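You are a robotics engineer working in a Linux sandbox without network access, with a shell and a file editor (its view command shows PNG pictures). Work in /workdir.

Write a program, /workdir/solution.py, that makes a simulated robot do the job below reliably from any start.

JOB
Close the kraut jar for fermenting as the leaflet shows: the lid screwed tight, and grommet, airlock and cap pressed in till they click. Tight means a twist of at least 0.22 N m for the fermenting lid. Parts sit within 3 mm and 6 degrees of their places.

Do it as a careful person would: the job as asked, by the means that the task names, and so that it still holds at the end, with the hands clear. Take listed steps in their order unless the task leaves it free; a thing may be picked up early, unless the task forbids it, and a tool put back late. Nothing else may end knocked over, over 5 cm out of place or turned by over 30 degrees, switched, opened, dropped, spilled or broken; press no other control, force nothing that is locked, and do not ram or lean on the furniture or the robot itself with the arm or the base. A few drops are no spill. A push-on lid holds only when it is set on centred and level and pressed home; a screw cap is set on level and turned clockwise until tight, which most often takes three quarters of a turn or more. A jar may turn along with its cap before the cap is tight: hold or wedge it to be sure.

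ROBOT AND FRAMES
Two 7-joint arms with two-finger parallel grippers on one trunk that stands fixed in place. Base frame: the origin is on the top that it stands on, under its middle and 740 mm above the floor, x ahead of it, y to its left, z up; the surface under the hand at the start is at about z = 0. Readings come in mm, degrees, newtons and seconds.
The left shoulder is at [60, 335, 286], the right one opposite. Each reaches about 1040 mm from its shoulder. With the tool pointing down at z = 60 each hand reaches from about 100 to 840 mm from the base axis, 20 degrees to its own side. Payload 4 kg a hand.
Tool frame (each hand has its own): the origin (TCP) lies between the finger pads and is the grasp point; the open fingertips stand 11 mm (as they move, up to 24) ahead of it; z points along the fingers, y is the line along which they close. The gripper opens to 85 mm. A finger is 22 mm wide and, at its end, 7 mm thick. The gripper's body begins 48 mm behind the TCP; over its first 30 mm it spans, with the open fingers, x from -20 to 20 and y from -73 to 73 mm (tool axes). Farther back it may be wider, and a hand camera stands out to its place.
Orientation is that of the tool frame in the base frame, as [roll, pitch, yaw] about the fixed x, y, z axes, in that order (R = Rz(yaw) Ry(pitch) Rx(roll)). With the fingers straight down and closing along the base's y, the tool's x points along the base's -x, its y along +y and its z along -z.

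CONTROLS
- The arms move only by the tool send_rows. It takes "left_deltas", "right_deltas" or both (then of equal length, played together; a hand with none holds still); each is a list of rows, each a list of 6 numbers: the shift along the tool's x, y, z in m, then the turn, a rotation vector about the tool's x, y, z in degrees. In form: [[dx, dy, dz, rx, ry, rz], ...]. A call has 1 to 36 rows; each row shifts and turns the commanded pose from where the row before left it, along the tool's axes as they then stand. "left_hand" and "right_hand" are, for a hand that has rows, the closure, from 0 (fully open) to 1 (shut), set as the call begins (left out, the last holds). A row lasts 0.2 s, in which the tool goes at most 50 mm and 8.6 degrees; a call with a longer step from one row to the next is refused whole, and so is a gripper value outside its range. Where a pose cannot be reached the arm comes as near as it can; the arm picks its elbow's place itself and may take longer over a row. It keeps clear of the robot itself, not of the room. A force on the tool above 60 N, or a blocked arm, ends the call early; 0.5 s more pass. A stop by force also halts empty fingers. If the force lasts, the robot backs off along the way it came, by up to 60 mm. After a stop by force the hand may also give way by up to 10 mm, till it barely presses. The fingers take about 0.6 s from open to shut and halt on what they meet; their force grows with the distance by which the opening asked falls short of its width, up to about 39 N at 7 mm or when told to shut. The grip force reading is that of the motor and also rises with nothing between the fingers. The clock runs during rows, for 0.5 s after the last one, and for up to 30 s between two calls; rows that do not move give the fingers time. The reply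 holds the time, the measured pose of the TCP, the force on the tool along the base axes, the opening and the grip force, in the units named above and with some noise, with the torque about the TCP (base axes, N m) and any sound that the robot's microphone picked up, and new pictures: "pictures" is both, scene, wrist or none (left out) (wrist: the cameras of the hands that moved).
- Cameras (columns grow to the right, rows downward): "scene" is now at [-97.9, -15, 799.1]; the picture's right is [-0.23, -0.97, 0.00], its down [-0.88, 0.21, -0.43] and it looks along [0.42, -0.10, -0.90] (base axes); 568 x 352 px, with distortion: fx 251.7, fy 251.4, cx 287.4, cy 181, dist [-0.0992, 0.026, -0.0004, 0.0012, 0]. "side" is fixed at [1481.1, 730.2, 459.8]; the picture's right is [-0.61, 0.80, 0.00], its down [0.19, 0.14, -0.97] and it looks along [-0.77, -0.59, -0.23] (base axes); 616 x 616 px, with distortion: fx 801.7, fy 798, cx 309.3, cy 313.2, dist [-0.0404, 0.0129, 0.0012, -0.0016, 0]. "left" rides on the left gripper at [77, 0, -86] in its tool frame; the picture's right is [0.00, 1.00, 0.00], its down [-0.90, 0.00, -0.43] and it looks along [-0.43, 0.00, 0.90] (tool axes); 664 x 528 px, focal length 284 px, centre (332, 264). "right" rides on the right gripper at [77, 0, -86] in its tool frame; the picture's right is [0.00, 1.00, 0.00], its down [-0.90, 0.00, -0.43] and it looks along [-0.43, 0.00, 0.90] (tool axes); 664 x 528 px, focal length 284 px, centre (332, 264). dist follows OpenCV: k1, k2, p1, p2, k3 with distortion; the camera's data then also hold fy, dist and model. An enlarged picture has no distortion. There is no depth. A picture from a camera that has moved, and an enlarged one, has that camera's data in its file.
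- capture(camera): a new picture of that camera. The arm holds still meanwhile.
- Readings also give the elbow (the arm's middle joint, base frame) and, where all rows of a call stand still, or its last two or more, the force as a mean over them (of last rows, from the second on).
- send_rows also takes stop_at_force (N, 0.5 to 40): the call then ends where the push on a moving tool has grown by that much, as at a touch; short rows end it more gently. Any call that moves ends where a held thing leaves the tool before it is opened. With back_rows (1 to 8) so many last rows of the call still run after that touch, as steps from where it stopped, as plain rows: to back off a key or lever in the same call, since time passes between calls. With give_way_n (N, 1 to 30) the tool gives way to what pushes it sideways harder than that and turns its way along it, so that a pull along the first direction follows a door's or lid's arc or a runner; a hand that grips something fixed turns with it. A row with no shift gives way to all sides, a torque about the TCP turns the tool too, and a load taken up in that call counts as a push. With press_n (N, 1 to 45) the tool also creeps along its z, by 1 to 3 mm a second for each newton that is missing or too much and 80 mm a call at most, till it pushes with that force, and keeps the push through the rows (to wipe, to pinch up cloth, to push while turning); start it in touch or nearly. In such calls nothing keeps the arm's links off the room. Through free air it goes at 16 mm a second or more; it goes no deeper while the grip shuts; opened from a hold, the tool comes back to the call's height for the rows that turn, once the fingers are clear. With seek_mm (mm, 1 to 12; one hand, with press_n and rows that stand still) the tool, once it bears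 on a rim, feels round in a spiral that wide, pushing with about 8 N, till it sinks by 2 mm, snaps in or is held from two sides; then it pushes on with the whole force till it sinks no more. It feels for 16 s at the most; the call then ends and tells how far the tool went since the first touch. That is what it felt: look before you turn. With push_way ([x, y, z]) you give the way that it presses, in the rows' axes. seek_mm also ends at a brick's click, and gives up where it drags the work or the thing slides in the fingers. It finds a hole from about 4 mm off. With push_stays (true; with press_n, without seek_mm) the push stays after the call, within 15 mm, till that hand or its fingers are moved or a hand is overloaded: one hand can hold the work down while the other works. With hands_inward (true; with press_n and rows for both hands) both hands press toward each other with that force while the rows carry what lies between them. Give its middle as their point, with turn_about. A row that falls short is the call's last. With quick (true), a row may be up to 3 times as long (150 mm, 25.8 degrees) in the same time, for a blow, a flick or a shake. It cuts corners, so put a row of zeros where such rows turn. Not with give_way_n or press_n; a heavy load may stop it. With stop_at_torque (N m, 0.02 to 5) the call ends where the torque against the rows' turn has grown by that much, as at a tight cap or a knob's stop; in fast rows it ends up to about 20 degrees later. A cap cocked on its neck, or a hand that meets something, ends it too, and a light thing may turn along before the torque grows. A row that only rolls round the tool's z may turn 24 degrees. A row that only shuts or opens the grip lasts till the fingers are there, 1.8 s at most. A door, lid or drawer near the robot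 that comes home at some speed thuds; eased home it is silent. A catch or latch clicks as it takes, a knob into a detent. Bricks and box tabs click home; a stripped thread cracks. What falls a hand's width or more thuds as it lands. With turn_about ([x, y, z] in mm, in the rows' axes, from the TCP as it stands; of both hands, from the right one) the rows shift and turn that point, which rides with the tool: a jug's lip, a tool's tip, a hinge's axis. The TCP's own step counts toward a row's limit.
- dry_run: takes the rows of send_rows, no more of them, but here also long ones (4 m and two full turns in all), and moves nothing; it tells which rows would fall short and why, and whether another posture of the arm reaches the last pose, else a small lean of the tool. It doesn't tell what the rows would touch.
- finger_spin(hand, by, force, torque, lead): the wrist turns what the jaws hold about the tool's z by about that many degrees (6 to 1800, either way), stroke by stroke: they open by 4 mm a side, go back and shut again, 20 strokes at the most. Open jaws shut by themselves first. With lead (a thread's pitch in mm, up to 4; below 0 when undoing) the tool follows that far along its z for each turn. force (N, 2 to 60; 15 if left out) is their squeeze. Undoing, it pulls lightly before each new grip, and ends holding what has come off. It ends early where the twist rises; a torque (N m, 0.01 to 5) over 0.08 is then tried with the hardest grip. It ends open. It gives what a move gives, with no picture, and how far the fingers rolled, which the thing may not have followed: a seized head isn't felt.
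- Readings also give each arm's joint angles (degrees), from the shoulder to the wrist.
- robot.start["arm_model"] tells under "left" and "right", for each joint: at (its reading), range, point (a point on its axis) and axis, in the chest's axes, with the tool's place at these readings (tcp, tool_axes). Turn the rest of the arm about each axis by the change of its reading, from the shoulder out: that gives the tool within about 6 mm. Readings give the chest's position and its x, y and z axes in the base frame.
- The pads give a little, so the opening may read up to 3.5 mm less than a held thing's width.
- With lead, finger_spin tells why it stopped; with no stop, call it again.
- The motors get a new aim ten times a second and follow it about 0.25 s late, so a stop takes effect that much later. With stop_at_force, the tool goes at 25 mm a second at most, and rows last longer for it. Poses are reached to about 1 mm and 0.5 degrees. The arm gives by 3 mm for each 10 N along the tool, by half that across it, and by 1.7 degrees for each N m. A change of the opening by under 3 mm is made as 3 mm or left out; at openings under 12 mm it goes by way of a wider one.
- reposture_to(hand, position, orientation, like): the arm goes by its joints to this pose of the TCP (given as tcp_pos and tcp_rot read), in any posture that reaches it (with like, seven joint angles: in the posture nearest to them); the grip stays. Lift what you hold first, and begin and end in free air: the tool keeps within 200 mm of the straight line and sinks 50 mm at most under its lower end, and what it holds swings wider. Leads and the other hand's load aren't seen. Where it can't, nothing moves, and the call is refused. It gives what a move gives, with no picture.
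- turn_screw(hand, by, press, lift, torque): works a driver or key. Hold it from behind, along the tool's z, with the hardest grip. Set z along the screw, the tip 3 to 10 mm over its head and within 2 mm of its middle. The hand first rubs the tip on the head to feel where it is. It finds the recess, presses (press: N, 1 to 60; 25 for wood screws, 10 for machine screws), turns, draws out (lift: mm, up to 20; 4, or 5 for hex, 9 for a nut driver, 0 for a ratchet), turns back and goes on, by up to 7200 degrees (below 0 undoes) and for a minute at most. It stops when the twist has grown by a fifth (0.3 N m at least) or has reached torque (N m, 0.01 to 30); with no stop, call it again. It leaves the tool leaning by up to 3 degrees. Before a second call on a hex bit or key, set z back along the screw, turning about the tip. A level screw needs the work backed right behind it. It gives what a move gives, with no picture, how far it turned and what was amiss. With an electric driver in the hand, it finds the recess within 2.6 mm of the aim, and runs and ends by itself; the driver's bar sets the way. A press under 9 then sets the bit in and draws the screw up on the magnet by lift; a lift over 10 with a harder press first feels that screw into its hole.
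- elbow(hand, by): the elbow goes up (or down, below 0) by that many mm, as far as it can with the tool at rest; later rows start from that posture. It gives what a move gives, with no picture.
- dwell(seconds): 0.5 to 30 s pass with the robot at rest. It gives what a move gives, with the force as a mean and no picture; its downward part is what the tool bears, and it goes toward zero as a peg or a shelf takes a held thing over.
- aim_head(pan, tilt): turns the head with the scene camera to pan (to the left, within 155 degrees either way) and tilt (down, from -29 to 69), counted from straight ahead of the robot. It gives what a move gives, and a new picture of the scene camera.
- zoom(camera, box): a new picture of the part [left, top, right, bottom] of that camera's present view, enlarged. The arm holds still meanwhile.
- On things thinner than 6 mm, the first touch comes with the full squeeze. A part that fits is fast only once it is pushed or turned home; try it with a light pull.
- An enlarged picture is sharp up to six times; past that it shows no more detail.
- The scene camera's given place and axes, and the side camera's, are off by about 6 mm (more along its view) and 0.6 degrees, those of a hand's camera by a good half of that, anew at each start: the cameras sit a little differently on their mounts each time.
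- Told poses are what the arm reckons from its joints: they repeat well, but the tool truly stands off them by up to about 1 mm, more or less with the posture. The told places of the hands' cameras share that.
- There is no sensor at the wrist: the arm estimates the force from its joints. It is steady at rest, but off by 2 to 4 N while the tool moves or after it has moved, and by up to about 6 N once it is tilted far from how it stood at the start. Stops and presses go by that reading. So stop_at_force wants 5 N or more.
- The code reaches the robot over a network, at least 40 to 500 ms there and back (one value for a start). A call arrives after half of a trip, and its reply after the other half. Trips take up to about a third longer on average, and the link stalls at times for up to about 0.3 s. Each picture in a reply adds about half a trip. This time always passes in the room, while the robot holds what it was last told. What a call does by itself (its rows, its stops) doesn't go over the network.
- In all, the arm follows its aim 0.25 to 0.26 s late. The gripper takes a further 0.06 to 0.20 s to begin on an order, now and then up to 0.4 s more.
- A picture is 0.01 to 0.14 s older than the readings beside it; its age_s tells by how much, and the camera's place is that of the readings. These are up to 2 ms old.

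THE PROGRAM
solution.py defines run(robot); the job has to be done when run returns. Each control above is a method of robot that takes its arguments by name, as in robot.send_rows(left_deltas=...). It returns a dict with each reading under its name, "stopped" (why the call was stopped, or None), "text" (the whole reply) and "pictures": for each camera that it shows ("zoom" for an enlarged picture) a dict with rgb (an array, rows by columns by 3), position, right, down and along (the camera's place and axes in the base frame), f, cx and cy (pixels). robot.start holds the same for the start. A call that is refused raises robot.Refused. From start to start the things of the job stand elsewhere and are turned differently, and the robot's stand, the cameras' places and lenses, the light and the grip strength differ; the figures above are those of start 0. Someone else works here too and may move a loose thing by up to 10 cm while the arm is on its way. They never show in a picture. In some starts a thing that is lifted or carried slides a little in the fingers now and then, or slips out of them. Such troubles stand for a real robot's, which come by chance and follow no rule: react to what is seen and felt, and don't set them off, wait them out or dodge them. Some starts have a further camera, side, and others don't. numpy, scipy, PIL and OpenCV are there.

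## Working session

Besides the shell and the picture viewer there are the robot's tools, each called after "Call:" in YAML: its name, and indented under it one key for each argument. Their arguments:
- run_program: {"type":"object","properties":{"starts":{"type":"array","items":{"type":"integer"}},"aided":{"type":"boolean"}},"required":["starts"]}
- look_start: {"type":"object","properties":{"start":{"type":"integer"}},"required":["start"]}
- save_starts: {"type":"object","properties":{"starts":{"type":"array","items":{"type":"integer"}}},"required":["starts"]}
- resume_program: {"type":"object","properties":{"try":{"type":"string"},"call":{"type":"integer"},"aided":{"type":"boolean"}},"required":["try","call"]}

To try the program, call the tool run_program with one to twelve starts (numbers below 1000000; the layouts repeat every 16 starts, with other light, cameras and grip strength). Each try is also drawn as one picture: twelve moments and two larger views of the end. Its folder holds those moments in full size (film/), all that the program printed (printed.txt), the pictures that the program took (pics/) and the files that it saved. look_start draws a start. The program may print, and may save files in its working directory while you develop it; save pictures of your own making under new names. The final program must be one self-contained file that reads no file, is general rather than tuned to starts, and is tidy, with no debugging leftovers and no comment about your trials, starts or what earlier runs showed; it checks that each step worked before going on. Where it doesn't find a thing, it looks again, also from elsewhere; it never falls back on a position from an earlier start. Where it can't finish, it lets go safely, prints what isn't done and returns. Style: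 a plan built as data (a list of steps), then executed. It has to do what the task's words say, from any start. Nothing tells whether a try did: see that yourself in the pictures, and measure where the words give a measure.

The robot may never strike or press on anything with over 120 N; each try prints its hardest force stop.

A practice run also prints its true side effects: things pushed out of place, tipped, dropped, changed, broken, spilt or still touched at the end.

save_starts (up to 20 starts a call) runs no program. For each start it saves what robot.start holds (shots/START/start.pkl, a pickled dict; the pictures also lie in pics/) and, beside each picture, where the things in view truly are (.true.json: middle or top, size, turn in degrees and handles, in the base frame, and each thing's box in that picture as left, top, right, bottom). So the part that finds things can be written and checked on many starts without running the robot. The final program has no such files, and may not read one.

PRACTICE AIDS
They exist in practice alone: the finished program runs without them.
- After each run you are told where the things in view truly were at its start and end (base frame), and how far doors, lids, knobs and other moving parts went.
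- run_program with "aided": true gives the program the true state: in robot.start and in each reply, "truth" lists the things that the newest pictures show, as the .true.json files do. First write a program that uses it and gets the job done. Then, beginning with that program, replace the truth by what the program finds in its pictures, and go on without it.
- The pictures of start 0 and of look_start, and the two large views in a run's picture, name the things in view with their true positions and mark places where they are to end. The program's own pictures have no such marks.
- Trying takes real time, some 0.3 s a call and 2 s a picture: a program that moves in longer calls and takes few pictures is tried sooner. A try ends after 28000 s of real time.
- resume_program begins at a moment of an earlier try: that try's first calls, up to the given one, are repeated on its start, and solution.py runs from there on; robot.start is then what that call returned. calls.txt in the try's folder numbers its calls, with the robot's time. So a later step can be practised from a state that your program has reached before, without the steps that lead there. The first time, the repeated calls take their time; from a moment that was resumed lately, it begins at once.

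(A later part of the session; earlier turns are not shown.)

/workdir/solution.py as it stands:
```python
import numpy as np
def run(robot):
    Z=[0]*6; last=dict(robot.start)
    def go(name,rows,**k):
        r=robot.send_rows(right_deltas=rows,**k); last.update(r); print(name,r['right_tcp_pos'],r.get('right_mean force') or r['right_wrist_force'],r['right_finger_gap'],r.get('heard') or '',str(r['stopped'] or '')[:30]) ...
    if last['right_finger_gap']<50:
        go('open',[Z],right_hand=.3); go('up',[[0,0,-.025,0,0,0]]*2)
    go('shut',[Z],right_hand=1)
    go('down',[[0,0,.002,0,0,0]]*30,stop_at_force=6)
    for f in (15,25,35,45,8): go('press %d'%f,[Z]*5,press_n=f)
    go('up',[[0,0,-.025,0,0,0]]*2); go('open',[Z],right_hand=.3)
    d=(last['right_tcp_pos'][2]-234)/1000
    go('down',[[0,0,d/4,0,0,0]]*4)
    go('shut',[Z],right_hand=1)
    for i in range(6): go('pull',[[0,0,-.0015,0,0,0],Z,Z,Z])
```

```bash
cd /workdir; ls; ls dev runs; wc -l dev/p*.py; cat dev/build.sh dev/trace.py
```

```text
__pycache__
dev
pics
runs
shots
solution.py
start0
dev:
base.py
build.sh
cal01.pkl
calls.py
draw.py
e1.py
e2.py
e3.py
e4.py
e4h.py
e5.py
hdr.py
log_jar0.pkl
log_parts0.pkl
mont.py
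p0_head.py
p1_geom.py
p2_shapes.py
p2b_parts.py
p3_view.py
p4_find.py
p5_arm.py
p6_room.py
p7_crew.py
p8_job.py
replay.py
show.py
t1.py
t10.py
t2.py
t3.py
t4.py
t5.py
t6.py
t7.py
t8.py
t9.py
trace.py
util.py
wide0.pkl
wide1.pkl
wide18.pkl
wide20.pkl
wide35.pkl
wide9.pkl

runs:
002_start0
003_start0
004_start0
005_start0
006_start0
006_start1
006_start18
006_start20
006_start35
006_start9
007_start7
008_start7
009_start7
010_start7
011_start7
012_start7
013_start7
014_start7
015_start7
016_start0
016_start1
016_start2
016_start7
017_start0
018_start0
019_start1
   17 dev/p0_head.py
   88 dev/p1_geom.py
  132 dev/p2_shapes.py
   54 dev/p2b_parts.py
  254 dev/p3_view.py
  224 dev/p4_find.py
  196 dev/p5_arm.py
  266 dev/p6_room.py
  217 dev/p7_crew.py
  332 dev/p8_job.py
 1780 total
#!/bin/sh
# usage: build.sh [dev]
cd /workdir/dev
cat p0_head.py p1_geom.py p2_shapes.py p2b_parts.py p3_view.py p4_find.py p5_arm.py p6_room.py p7_crew.py p8_job.py > /workdir/solution.py
[ "$1" = dev ] && cat trace.py >> /workdir/solution.py
python -m py_compile /workdir/solution.py && wc -l /workdir/solution.py


# ===== DEV TRACE =====
import pickle as _pk, time as _tm, traceback as _tb
np.set_printoptions(precision=1, suppress=True, linewidth=200)
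_run = run; _CAP = 400; _PICS = 32
class _Rec:
    def __init__(s, robot):
        s.r, s.Refused, s.start, s.log, s.t = robot, robot.Refused, robot.start, [], 0
        s.log.append(('start', {}, s.pack(robot.start)))
    def pack(s, r):
        r = dict(r)
        r['pictures'] = {k: dict(p, rgb=None) for k, p in (r.get('pictures') or {}).items()}
        return r
    def __getattr__(s, name):
        def f(**k):
            if len(s.log) > _CAP or (name == 'capture' and sum(l[0] == 'capture' for l in s.log) > _PICS): raise RuntimeError('dev cap')
            try: r = getattr(s.r, name)(**k)
            except s.Refused as e:
                s.log.append((name, k, str(e))); print('   REFUSED', name, e); raise
            s.log.append((name, k, s.pack(r))); s.t = r.get('t', s.t)
            h = k.get('hand') or ('left' if 'left_deltas' in k else 'right')
            if r.get('stopped') or r.get('heard') or 'press_n' in k or name == 'finger_spin':
                print('     #%d %s %s%s' % (len(s.log) - 1, name, 'press %s ' % k['press_n'] if 'press_n' in k else '', r[h + '_tcp_pos']), 'F', r[h + '_wrist_force'], 'gap', r[h + '_finger_gap'], r.get('heard') or '', r.get('fingers rolled') or '', str(r.get('stopped') or '')[:90])
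            return r
        return f
_R = [None]
def _pp(p): return '%s tilt %.1f' % (p.p, angle_between(p.z, UP))
def _wrap(cls, name, after):
    f = getattr(cls, name)
    def g(self, *a, **k):
        r = f(self, *a, **k); after(self, r, *a, **k); return r
    setattr(cls, name, g)
def _say(*a): print('  #%d t%.0f' % (len(_R[0].log) - 1, _R[0].t), *a)
def _stock(s, r, *a):
    for th, p in s.room.where.items(): _say('stock', th.name, p.carry(th.shape.middle), round(bearing(p.z if abs(p.z[2]) < .9 else p.R[:, 0])))
    _say('offsets', [(a.side, s.offsets[a], a.mount.error) for a in s.arms])
_wrap(Crew, 'take_stock', _stock)
_m = Crew.measure
def _measure(s, arm, th):
    old = s.known(arm, th); r = _m(s, arm, th); _say('measure', arm.side, th.name, '%.2f' % r, _pp(s.known(arm, th)), 'change', s.known(arm, th).p - old.p); return r
Crew.measure = _measure
_h = Crew.measure_in_hand
def _hand(s, arm):
    old = arm.held; r = _h(s, arm); _say('in hand', arm.part.name, '%.2f' % r, 'slid', arm.held.p - old.p, 'tipped', old.step_to(arm.held)[3:], 'gap', arm.gap); return r
Crew.measure_in_hand = _hand
_wrap(Crew, 'inspect', lambda s, r, part, *a: _say('inspect', part.name, '%.2f' % r, _pp(s.known(s.active, part)), 'from jar', (s.room.where[part].p - s.room.where[JAR].p)[:2]))
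_wrap(Crew, 'make_sure', lambda s, r, th, m: _say('make sure', th.name, m, r and _pp(s.room.where[th])))
_wrap(Job, 'plan_take', lambda s, r, st: _say('plan', st.part.name, r.arm.side, 'cost %.0f lean %.0f open %.0f' % (r.cost, angle_between(r.tool.z, -UP), r.opening), r.posture.round()))
_wrap(Job, 'set_down', lambda s, r, arm: _say('set down'))
_wrap(Arm, 'grip', lambda s, r, part, pose: _say('grip', part.name, s.gap, s.reading('grip_force'), s.pose.p, s.held.p))
def run(robot):
    rec = _R[0] = _Rec(robot); t0 = _tm.process_time()
    try: _run(rec)
    except Exception: _tb.print_exc(file=__import__('sys').stdout)
    finally:
        if type(robot).__name__ != 'Fake': _pk.dump(rec.log, open('rec.pkl', 'wb'))
        print('calls', len(rec.log), 'robot t', rec.t, 'cpu %.0f' % (_tm.process_time() - t0))
```

```bash
cd /workdir; cat dev/p8_job.py
```

```text
# ----------------------------------------------------------------------------- the job

@dataclass(frozen=True)
class Step:
    """One picture of the leaflet: a part goes onto another. The heights are those of the part's underside."""

    part: Thing
    onto: Thing
    mouth: float              # the top of all that is already on the jar
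    rests: float              # where the part comes to rest by itself
    home: float               # where it has to end
    fasten: Callable = None   # what brings it from the one to the other
    tips_above: float = 0.0   # the fingertips stay above this, and the part drops the rest of the way
    press_gap: float = 0.0    # the opening with which the fingertips press on its top
    clicks: bool = False


class Job(Crew):
    """Carries out steps: each round it does whatever the state of the part calls for."""

    ROUNDS = 24

    def __init__(self, robot):
        super().__init__(robot)
        self.last_seen, self.fast, self.misses = {}, set(), 0

    def carry_out(self, step):
        for _ in range(self.ROUNDS):
            try:
                if self.advance(step):
                    return True
            except (Setback, self.refusal) as setback:
                print(f"{step.part.name}: {setback}")
                self.withdraw(step.part)
        return False

    def advance(self, step):
        part, room = step.part, self.room
        if self.active.part is part:
            self.deliver(self.active, step)
        elif part not in room.where:
            self.search(part, self.last_seen.get(part, room.where[JAR].p))
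        elif part not in room.stack:
            self.take(step)
        elif self.is_home(step):
            return True
        else:
            step.fasten(self, step)
            self.check_seat(step)
        return False

    def withdraw(self, part):
        """After a setback: bring the hand back into free air, and mark where a lost part left it."""
        arm = self.active
        try:
            if arm.part is None and part not in self.room.where:
                self.last_seen.setdefault(part, arm.pose.p)
            if arm.part is None and arm.way_out is not None:
                arm.open_to(max(arm.gap, part.grip.width) + 6)
            arm.back_out()
        except (Setback, self.refusal) as setback:
            print(f"{part.name}: {setback}")

    # ---- taking

    @staticmethod
    def ready_to_put(part, held, allowance=0.0):
        """Whether a part that is held like this can go onto the jar."""
        return angle_between(held.z, -UP) < (92 if part is CUP else 18) + allowance

    def lowest(self, step, held):
        """How low the part's underside is carried."""
        tips = held.local([(x, 0, tip_reach(step.part.grip.width)) for x in (-11, 11)])[:, 2].min()
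        return max(step.home - 3, step.tips_above - tips)

    def way_to_jar(self, step, arm, start, held):
        lowest = self.lowest(step, held)
        goal = Pose(vec(*self.known(arm, JAR).p[:2], lowest))
        return way_to_put(self.room, arm, start, step.part, held, goal, step.mouth + 45 - lowest)

    def way_to_table(self, part, arm, start, held, tilt):
        for drop, place in product((0, 6), free_places(self.room, arm, part)[:36:12]):
            reach = way_to_put(self.room, arm, start, part, held, part.shape.resting(place, tilt).shifted(UP * drop), 70)
            if reach is not None:
                return reach
        return None

    def plan_take(self, step):
        """A grasp from which the part can go straight onto the jar, or else to a better place on the table."""
        part, room = step.part, self.room
        pose = room.where[part]
        slight, steep = ((0, 20, -20, 40, -40) if part is CUP else (0, 15, -15)), (0, 15, -15, 30, -30, 45, -45, 58, -58)
        options = [(slight, 18, None), (steep, 18, part.tilts[0]), (slight, 8, None), (steep, 8, part.tilts[0]), (steep, 12, 90)]
        for leans, slack, tilt in options:
            reaches = [(reach, reach.tool.inverse() @ pose) for reach in ways_to_take(room, part, leans, slack)]
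            if tilt is None:
                reaches = [(reach, held) for reach, held in reaches if self.ready_to_put(part, held)]
            else:
                reaches = [(reach, held) for reach, held in reaches if abs(angle_between(held.z, -UP) - tilt) < 62]
            for reach, held in reaches[:6]:
                arm, start = reach.arm, reach.posture
                if room.route(arm, arm.posture, start, hand_cloud(reach.opening)) and (
                        self.way_to_jar(step, arm, start, held) if tilt is None
                        else self.way_to_table(part, arm, start, held, tilt)):
                    return reach
        self.last_seen[part] = room.where.pop(part).p
        raise Setback(f"there is no way to take the {part.name}")

    def take(self, step):
        part, room = step.part, self.room
        planned, reach = room.where[part], self.plan_take(step)
        arm = reach.arm
        self.travel(reach)
        arm.open_to(reach.opening)
        if self.measure(arm, part) <= 0.45:
            self.last_seen[part] = room.where.pop(part).p
            raise Setback("it is no longer where it was")
        pose = self.known(arm, part)
        change = room.where[part].carry(part.shape.middle) - planned.carry(part.shape.middle)
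        if np.linalg.norm(change) > 6 or angle_between(pose.z, planned.z) > 8:
            return
        arm.way_out = pose @ planned.inverse() @ reach.hover
        arm.move(arm.way_out)
        if arm.move(pose @ planned.inverse() @ reach.tool, pace=5, stop_at_force=8):
            arm.back_out()
            self.check_neighbours(arm, part)
            raise Setback("the fingers met something on the way down")
        arm.grip(part, pose)
        del room.where[part]
        self.misses = 0
        self.last_seen.pop(part, None)
        arm.back_out()

    def check_neighbours(self, arm, part):
        place = self.room.where[part].p
        near = [thing for thing in ON_TABLE if thing in self.room.where and thing not in self.room.stack
                and np.linalg.norm(self.room.where[thing].p - place) < 190]
        for thing in [thing for thing in near if self.measure(arm, thing) <= 0.45]:
            self.search(thing, self.room.where[thing].p)

    # ---- putting

    @staticmethod
    def upright_at(arm, place):
        """The tool pose, near the present one, that holds the part upright with its underside at a place."""
        R = turn_onto(arm.aim.R @ arm.held.z, UP) @ arm.aim.R
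        return Pose(place - R @ arm.held.p, R)

    def deliver(self, arm, step):
        part = step.part
        ready = self.misses < 2 and self.ready_to_put(part, arm.held, 8)
        reach = ready and self.way_to_jar(step, arm, arm.posture, arm.held)
        if not reach:
            return self.set_down(arm)
        self.travel(reach)
        arm.way_out = reach.hover
        for clear in (25, 8):
            self.measure_in_hand(arm)
            if not self.ready_to_put(part, arm.held, 8):
                return arm.back_out()
            over = self.upright_at(arm, vec(*self.known(arm, step.onto).p[:2], step.mouth + 25))
            if clear == 25:
                if over.z[2] < -0.8:
                    arm.move(over.shifted(-60 * unit(over.R[:, 0] * [1, 1, 0])))
                else:
                    arm.move(over)
                if step.onto is not JAR:
                    self.measure(arm, step.onto)
                arm.move(self.upright_at(arm, vec(*self.known(arm, step.onto).p[:2], step.mouth + 22)))
        self.insert(arm, step, self.known(arm, step.onto).p[:2])
        self.check_seat(step)

    def insert(self, arm, step, axis):
        """Lower the held part along the axis till it rests, push it on its way, and let go."""
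        part = step.part
        arm.way_out = self.upright_at(arm, vec(*axis, step.mouth + 45))
        arm.move(self.upright_at(arm, vec(*axis, step.mouth + 8)), pace=5, stop_at_force=8)
        lowest = self.lowest(step, arm.held)
        touched = arm.move(self.upright_at(arm, vec(*axis, lowest)), pace=2, stop_at_force=6)
        pressing = touched and step.clicks and lowest < step.home + 0.5
        if pressing:
            arm.open_to(0)
            self.press_till_click(part, (12, 22, 32))
        height = (arm.pose @ arm.held).p[2]
        if touched and part not in self.fast and height > max(lowest, step.home + 4 if pressing else step.rests) + 4:
            self.misses += 1
            raise Setback("it stands on a rim")
        arm.let_go()
        self.learn(arm, part, Pose(vec(*axis, height if pressing else step.rests)))
        self.room.stack.append(part)
        arm.back_out()

    def set_down(self, arm):
        """Put the held part on a free place of the table, as near to upright as the hand can turn it."""
        part, shape = arm.part, arm.part.shape
        self.measure_in_hand(arm)
        for tilt in part.tilts:
            reach = self.way_to_table(part, arm, arm.posture, arm.held, tilt)
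            if reach is not None:
                break
        else:
            raise Setback(f"there is no place for the {part.name}")
        goal = reach.tool @ arm.held
        self.travel(reach)
        self.measure_in_hand(arm)
        R = turn_onto(reach.tool.R @ arm.held.z, goal.z) @ reach.tool.R
        tool = Pose(goal.p - R @ arm.held.p, R)
        arm.way_out = tool.shifted(UP * 70)
        arm.move(arm.way_out)
        if not arm.move(tool.shifted(UP * 12), pace=5, stop_at_force=8):
            arm.move(tool.shifted(-UP * 3), pace=2, stop_at_force=6)
        arm.let_go()
        self.learn(arm, part, shape.resting(goal.carry(shape.middle), tilt, bearing(goal.z)))
        arm.back_out()

    # ---- checking and making fast

    def misfit(self, step):
        """How far a part on the jar is off the axis, how much it leans, and how high it stands above its home."""
        pose = self.room.where[step.part]
        aside = np.linalg.norm((pose.carry(step.part.shape.middle) - self.room.where[step.onto].p)[:2])
        return aside, angle_between(pose.z, UP), pose.p[2] - step.home

    def check_seat(self, step):
        """Look at a part on the jar. If it is not there or not on its way home, it has to be fetched again."""
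        part = step.part
        score = self.inspect(part, (step.home, step.mouth))
        aside, lean, high = self.misfit(step)
        if score < 0.45:
            self.room.stack.remove(part)
            self.last_seen[part] = self.room.where.pop(part).p
            raise Setback("it is not on the jar")
        if not self.is_home(step) and (step.fasten is None or aside > 4 or lean > 14):
            self.room.stack.remove(part)
            raise Setback(f"it sits {aside:.1f} mm off the middle, {lean:.0f} degrees askew and {high:.1f} mm high")

    def is_home(self, step):
        aside, lean, high = self.misfit(step)
        made_fast = step.fasten is None or step.part in self.fast
        return made_fast and aside < (4 if step.fasten else 2.2) and lean < 4.5 and abs(high) < (2.5 if step.fasten else 6)

    def over_part(self, part, tips, gap, turned=None):
        """Bring the hand upright over a part on the jar; gives the pose in which its tips are at that height."""
        arm = self.active
        place = vec(*self.known(arm, part).p[:2], tips + tip_reach(gap))
        cloud, solids = hand_cloud(gap), self.room.solids(arm, self.room.stack)
        reaches = [self.room.reach(arm, Pose(place, hand_axes(yaw)), Pose(place + UP * 45, hand_axes(yaw)), cloud, solids)
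                   for yaw in YAWS]
        reach = min(filter(None, reaches), default=None, key=lambda r: r.cost + (
            0.1 * np.abs(r.posture - arm.posture).sum() if turned is None else abs(r.posture[6] - turned)))
        if reach is None:
            raise Setback(f"the {arm.side} hand does not get over the jar")
        self.travel(reach)
        arm.way_out = reach.hover
        return reach.tool

    def press_till_click(self, part, forces):
        since = len(self.link.sounds)
        for force in forces:
            self.active.press(force)
            if self.link.heard("snap", since):
                self.fast.add(part)
                break
        self.active.press(8)

    def press_home(self, step):
        """Press on the part's top with the fingertips."""
        arm, part = self.active, step.part
        tool = self.over_part(part, step.home + part.shape.height, step.press_gap)
        arm.open_to(step.press_gap)
        if not arm.move(tool.shifted(UP * (step.rests - step.home + 6)), pace=5, stop_at_force=8):
            arm.move(tool.shifted(-UP * 3), pace=2, stop_at_force=6)
        self.press_till_click(part, (25, 45))
        high = arm.pose.p[2] - tool.p[2]
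        self.room.where[part].p[2] = step.home + max(high, 0)
        if not step.clicks and high < 2.5:
            self.fast.add(part)
        arm.back_out()

    def screw_tight(self, step):
        """Take the lid by its knob and turn it clockwise till the twist is well over what is asked."""
        arm, part = self.active, step.part
        knob = self.room.where[part].p[2] + part.grip.level - part.grip.bite
        tool = self.over_part(part, knob + 1, part.grip.width, turned=0)
        arm.open_to(part.grip.width + 14)
        if arm.move(tool, pace=5, stop_at_force=8):
            raise Setback("the fingers met something on the way down")
        for _ in range(3):
            reply = self.link.call("finger_spin", hand=arm.side, by=720, force=30, torque=0.45, lead=4)
            if reply["stopped"]:
                break
        arm.aim = arm.pose
        if "rose to the torque" in str(reply["stopped"]):
            self.fast.add(part)
            self.room.where[part].p[2] = step.home
        arm.open_to(part.grip.width + 14)
        arm.back_out()

    def clear_hands(self):
        """Put down what is still held, and take both arms away from the work."""
        for arm in sorted(self.arms, key=lambda arm: arm is not self.active):
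            for action in ([self.set_down] if arm.part else []) + [self.park]:
                try:
                    action(arm)
                except (Setback, self.refusal) as setback:
                    print(setback)


PLAN = [
    Step(PLATE, JAR, mouth=135, rests=85, home=85),
    Step(WEIGHT, PLATE, mouth=135, rests=89, home=89, tips_above=131),
    Step(SEAL, JAR, mouth=135, rests=132.5, home=126, fasten=Job.press_home, press_gap=67),
    Step(LID, SEAL, mouth=138, rests=128, home=122, fasten=Job.screw_tight),
    Step(GROMMET, LID, mouth=160, rests=155.5, home=150, fasten=Job.press_home, tips_above=160.5, clicks=True),
    Step(CUP, GROMMET, mouth=170, rests=167, home=150, fasten=Job.press_home, press_gap=28, clicks=True),
    Step(BELL, CUP, mouth=220, rests=185, home=185, tips_above=222),
    Step(CAP, CUP, mouth=220, rests=219.4, home=210.5, fasten=Job.press_home, clicks=True),
]


def run(robot):
    job, left = Job(robot), list(PLAN)
    try:
        job.survey()
        while left and job.carry_out(left[0]):
            print(f"the {left.pop(0).part.name} is in place")
    except (Setback, Stuck, robot.Refused) as trouble:
        print(trouble)
    job.clear_hands()
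    print("not done: " + ", ".join(step.part.name for step in left) if left else "the jar is closed")
```

```bash
cd /workdir; cat dev/p0_head.py dev/p2b_parts.py dev/p5_arm.py
```

```text
"""Close the kraut jar: plate, weight, seal, lid, grommet, airlock cup, bell and cap, in the leaflet's order.

Lengths are in mm, angles in degrees and forces in N. Things are found by colour and measured by fitting their
outlines to the edges in the pictures. The list PLAN near the end holds the steps that run() carries out.
"""

import heapq
from dataclasses import dataclass
from functools import cached_property
from itertools import product
from typing import Callable

import cv2
import numpy as np
from scipy.optimize import least_squares
from scipy.spatial.transform import Rotation



# ----------------------------------------------------------------------------- the things of the job

@dataclass(frozen=True)
class Grip:
    """Where the fingers take a part: the height on its axis, the width there and how far the tips reach past."""

    level: float
    width: float
    bite: float
    beside: float = 0.0
    squeeze_to: float = 0.0


@dataclass(frozen=True, eq=False)
class Thing:
    """A thing's look: colour holds ranges of hue, saturation and brightness; tilts are the ways it can rest."""

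    name: str
    shape: Shape
    colour: tuple
    tilts: tuple = (0,)
    grip: Grip = None
    dark_hole: bool = False

    @property
    def loose(self):
        return self.grip is not None


SOFT = "soft"
WHITE = ((-60, 300), (0, 0.22), (0.85, 3))
JAR = Thing("jar", Prism(square(44, 20.5), 85, [ring(37, 135), ring(41, 135), ring(37, 106)], foot=False),
            ((-55, 4), (0.2, 0.9), (0.3, 1.6)))
LEAFLET = Thing("leaflet", Board(420, 151, 265), WHITE)
BLOCK = Thing("block", Prism(square(35), 24, [ring(5.75, 24)]), ((20, 32), (0.5, 0.7), (0.6, 1.25)), dark_hole=True)
PLATE = Thing("plate", Round((0, 0), (33, 0), (33, 4), (6, 4, SOFT), (6, 38.5), (4.5, 40), (0, 40)),
              WHITE, (0, 128), Grip(28, 12, 10))
WEIGHT = Thing("weight", Round((7, 0), (21, 0), (21, 26), (7, 26)),
               ((14, 31), (0.56, 0.95), (0.4, 1.2)), (0, 90), Grip(20, 42, 6), dark_hole=True)
SEAL = Thing("seal", Round((32.5, 0), (35.5, 0), (35.5, 9.5, SOFT), (41, 9.5), (41, 11.5), (32.5, 11.5)),
             ((16, 34), (0.66, 1), (1.0, 3)), (0, 180), Grip(9, 10.8, 6, beside=35.6))
LID = Thing("lid", Round((42, 0), (47, 0), (47, 20), (23, 20), (23, 38), (10.2, 38), (8.9, 36.5), (8.9, 17), (42, 17)),
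            ((75, 140), (0.25, 1), (0.2, 1.5)), (0, 180), Grip(30, 46, 7.5))
GROMMET = Thing("grommet", Round((5, 0), (7, 0), (8, 1), (8, 10, SOFT), (14, 10), (14, 20), (6.9, 20), (5.3, 18.5, SOFT)),
                ((-60, 300), (0, 1), (0, 0.48)), (0, 90, 180), Grip(15, 28, 3.5, squeeze_to=23))
CUP = Thing("cup", Round((0, 0), (3.8, 0), (5, 1.2), (5, 20), (19, 20), (19, 70), (16, 70), (16, 22, SOFT), (0, 22)),
            ((-60, 300), (0, 0.26), (0.6, 3)), (90, 180), Grip(47, 38, 12))
BELL = Thing("bell", Round((8.5, 0), (10.9, 0), (10.9, 30.7), (9.7, 32), (0, 32), (0, 29), (8.5, 29)),
             ((35, 56), (0.52, 1), (0.7, 3)), (0, 90, 180), Grip(26, 22, 6))
CAP = Thing("cap", Round((19.5, 0), (23, 0), (23, 11.7), (21.8, 13), (0, 13), (0, 10), (19.5, 10)),
            ((-12, 17), (0.62, 1), (0.5, 3)), (0, 180), Grip(7, 46, 5))
ON_TABLE = (LID, SEAL, CAP, BELL, PLATE, CUP, GROMMET, BLOCK, WEIGHT)


# ----------------------------------------------------------------------------- the arms

class Setback(Exception):
    """Something did not work out, and the step has to be taken up again."""


class Stuck(Exception):
    """The job cannot be finished."""


class Chain:
    """The joints of one arm: where its links stand at given angles, and which angles reach a pose."""

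    def __init__(self, model, chest):
        self.at, self.limits = np.array(model["at"]), np.array(model["range"])
        self.points = chest.carry(model["point"])
        self.axes = np.array([chest.R @ unit(np.array(axis)) for axis in model["axis"]])
        self.tool = chest @ Pose(model["tcp"], np.array(model["tool_axes"]).T)
        points, axes, tools = self.place(np.zeros((1, 7)))
        self.signs = np.sign([axes[0, joint, 1 if joint % 2 else 2] for joint in range(7)])
        self.upright_tool = tools[0].R
        self.shoulder = vec(*points[0, 0, :2], points[0, 1, 2])
        self.upper, self.fore, self.hand = np.diff(np.r_[points[0, 1::2, 2], tools[0].p[2]])

    def place(self, postures):
        """For each posture: a point and the axis of every joint, and the tool's pose."""
        R, shift = np.tile(np.eye(3), (len(postures), 1, 1)), np.zeros((len(postures), 3))
        points, axes = [], []
        for point, axis, change in zip(self.points, self.axes, (np.asarray(postures) - self.at).T):
            points.append(R @ point + shift)
            axes.append(R @ axis)
            R = R @ Rotation.from_rotvec(np.outer(change, axis), degrees=True).as_matrix()
            shift = points[-1] - R @ point
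        return np.stack(points, 1), np.stack(axes, 1), [Pose(*frame) @ self.tool for frame in zip(shift, R)]

    def margin(self, posture):
        return float(np.minimum(posture - self.limits[:, 0], self.limits[:, 1] - posture).min())

    def solve(self, tool, swivel=0.0, like=np.zeros(7)):
        """Elbow-up angles for a tool pose, or None; swivel turns the upper arm out of the wrist's direction."""
        wrist = tool.p - tool.z * self.hand - self.shoulder
        first = wrap(bearing(wrist) + swivel)
        out = wrist @ heading(first)
        cosine = (wrist @ wrist + self.upper ** 2 - self.fore ** 2) / (2 * self.upper * np.hypot(out, wrist[2]))
        if abs(cosine) > 1:
            return None
        second = bearing((wrist[2], out)) - np.degrees(np.arccos(cosine))
        R = turn(UP * first) @ turn((0, second, 0))
        fore = R.T @ wrist - UP * self.upper
        third, fourth = bearing(fore), angle_between(UP, fore)
        rest = (R @ turn(UP * third) @ turn((0, fourth, 0))).T @ tool.R @ self.upright_tool.T
        fifth, sixth, seventh = bearing(rest[:, 2]), angle_between(UP, rest[:, 2]), bearing(rest[2] * [-1, 1, 0])
        postures = [wrap(vec(first, second, third, fourth, fifth + flip, sixth * side, seventh + flip)) * self.signs
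                    for flip, side in ((0, 1), (180, -1))]
        return min((q for q in postures if self.margin(q) > 4), key=lambda q: np.abs(q - like).sum(), default=None)

    def swivel(self, posture):
        wrist = self.place([posture])[0][0, 5] - self.shoulder
        return wrap(posture[0] * self.signs[0] - bearing(wrist))


class Link:
    """The robot, with its newest readings and the sounds heard so far."""

    def __init__(self, robot):
        self.robot, self.readings, self.sounds = robot, dict(robot.start), []

    def call(self, control, **arguments):
        reply = getattr(self.robot, control)(**arguments)
        self.readings.update(reply)
        self.sounds.append(str(reply.get("heard", "")))
        return reply

    def heard(self, sound, since):
        return any(sound in noise for noise in self.sounds[since:])


class Arm:
    """One arm with its gripper and camera. aim is the pose last commanded, way_out the pose in free air that it
    went in from, and held the pose of the part in its fingers, in the tool frame."""

    STILL = [0.0] * 6
    GIVE = 0.6

    def __init__(self, link, side):
        self.link, self.side, self.mount = link, side, Mount()
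        chest = Pose(link.readings["chest position"], np.array(link.readings["chest axes"]).T)
        self.chain = Chain(link.readings["arm_model"][side], chest)
        self.aim, self.way_out, self.part, self.held, self.last_view = self.pose, None, None, None, None

    def reading(self, name):
        return np.array(self.link.readings[f"{self.side}_{name}"], float)

    @property
    def pose(self):
        return Pose(self.reading("tcp_pos"), Rotation.from_euler("xyz", self.reading("tcp_rot"), degrees=True).as_matrix())

    @property
    def posture(self):
        return self.reading("joint angles")

    @property
    def gap(self):
        return float(self.reading("finger_gap"))

    def still_holds(self):
        grip = self.part.grip
        squeezing = self.reading("grip_force") > 2
        return bool(squeezing and (grip.squeeze_to or grip.width) * 0.4 < self.gap < grip.width + 15)

    def outcome(self, reply):
        """Why a call ended early, if it did. A lost part is a setback."""
        stopped = reply["stopped"]
        if stopped:
            self.aim = self.pose
        if self.part is not None and not self.still_holds():
            part, self.part = self.part, None
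            raise Setback(f"the {part.name} left the fingers")
        return stopped

    def send(self, rows, **options):
        return self.outcome(self.link.call("send_rows", **{f"{self.side}_deltas": rows}, **options))

    def rows_to(self, target, pace):
        step = self.aim.step_to(target)
        count = int(max(1, np.ceil(np.linalg.norm(step[:3]) / pace), np.ceil(np.linalg.norm(step[3:]) / 6)))
        frames = [self.aim.nudged(step * row / count).R for row in range(count)]
        return [np.r_[R.T @ step[:3] / 1000 / count, R.T @ step[3:] / count].tolist() for R in frames]

    def move(self, target, pace=30.0, stop_at_force=None):
        """Go straight to a pose. With stop_at_force, tell whether a touch ended the way."""
        options = {"stop_at_force": stop_at_force} if stop_at_force else {}
        for _ in range(8):
            rows, rest = self.rows_to(target, pace), self.aim.step_to(target)
            self.aim = self.aim.nudged(rest * min(1, 36 / len(rows)))
            stopped = self.send(rows[:36], **options)
            if stopped and stop_at_force and "as was asked" in stopped:
                return True
            if stopped and "left the tool" not in stopped:
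                raise Setback(f"the {self.side} arm was {stopped}")
            if not stopped and len(rows) <= 36:
                if stop_at_force or np.linalg.norm(self.pose.p - target.p) < 2.5:
                    return False
                self.aim = self.pose
        raise Setback(f"the {self.side} arm does not get on")

    def swing(self, tool, posture):
        """Go by the joints to a pose in free air."""
        reply = self.link.call("reposture_to", hand=self.side, position=tool.p.tolist(),
                               orientation=roll_pitch_yaw(tool.R), like=posture.tolist())
        self.aim = tool
        stopped = self.outcome(reply)
        if stopped and "left the tool" not in stopped:
            raise Setback(f"the {self.side} arm was {stopped}")

    def open_to(self, gap):
        self.send([self.STILL], **{f"{self.side}_hand": float(np.clip(1 - gap / 85, 0, 1))})

    def grip(self, part, pose):
        """Shut the fingers on a part that rests at a pose; they draw it to their middle."""
        grip = part.grip
        self.open_to(grip.squeeze_to)
        if not (grip.squeeze_to or grip.width) - 4.5 < self.gap < grip.width + 3:
            raise Setback(f"the fingers shut to {self.gap:.0f} mm and not on the {part.name}")
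        held = self.pose.inverse() @ pose
        aside = held.carry(UP * grip.level)[1]
        self.part, self.held = part, held.shifted(vec(0, np.sign(aside) * grip.beside - aside, 0))

    def let_go(self):
        part, self.part = self.part, None
        self.open_to(max(self.gap, part.grip.width) + 10)

    def back_out(self):
        if self.way_out is not None:
            way_out, self.way_out = self.way_out, None
            self.move(way_out)

    def press(self, force, rows=5, **options):
        """Push straight down with a force, which stays on until the next move."""
        self.send([self.STILL] * rows, press_n=force, push_way=(-UP @ self.aim.R).tolist(), **options)
        self.aim = Pose(self.pose.p - UP * self.GIVE * force, self.aim.R)

    def look(self):
        picture = self.link.call("capture", camera=self.side)["pictures"][self.side]
        self.last_view = View(picture, self.mount, self.pose, self.gap)
        return self.last_view

    def look_closely(self, point, radius):
        """An enlarged picture of what lies within a radius of a point."""
        wide, camera = self.last_view, self.pose @ self.last_view.tool.inverse() @ self.last_view.camera
        half = np.minimum(max(45, radius * wide.f / camera.local(point)[2]) / wide.size[1], 0.5) * wide.size
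        middle = np.clip(wide.project(point, camera), half, wide.size - half)
        box = np.r_[middle - half, middle + half].round().astype(int).tolist()
        return View(self.link.call("zoom", camera=self.side, box=box)["pictures"]["zoom"], self.mount, self.pose, self.gap)
```

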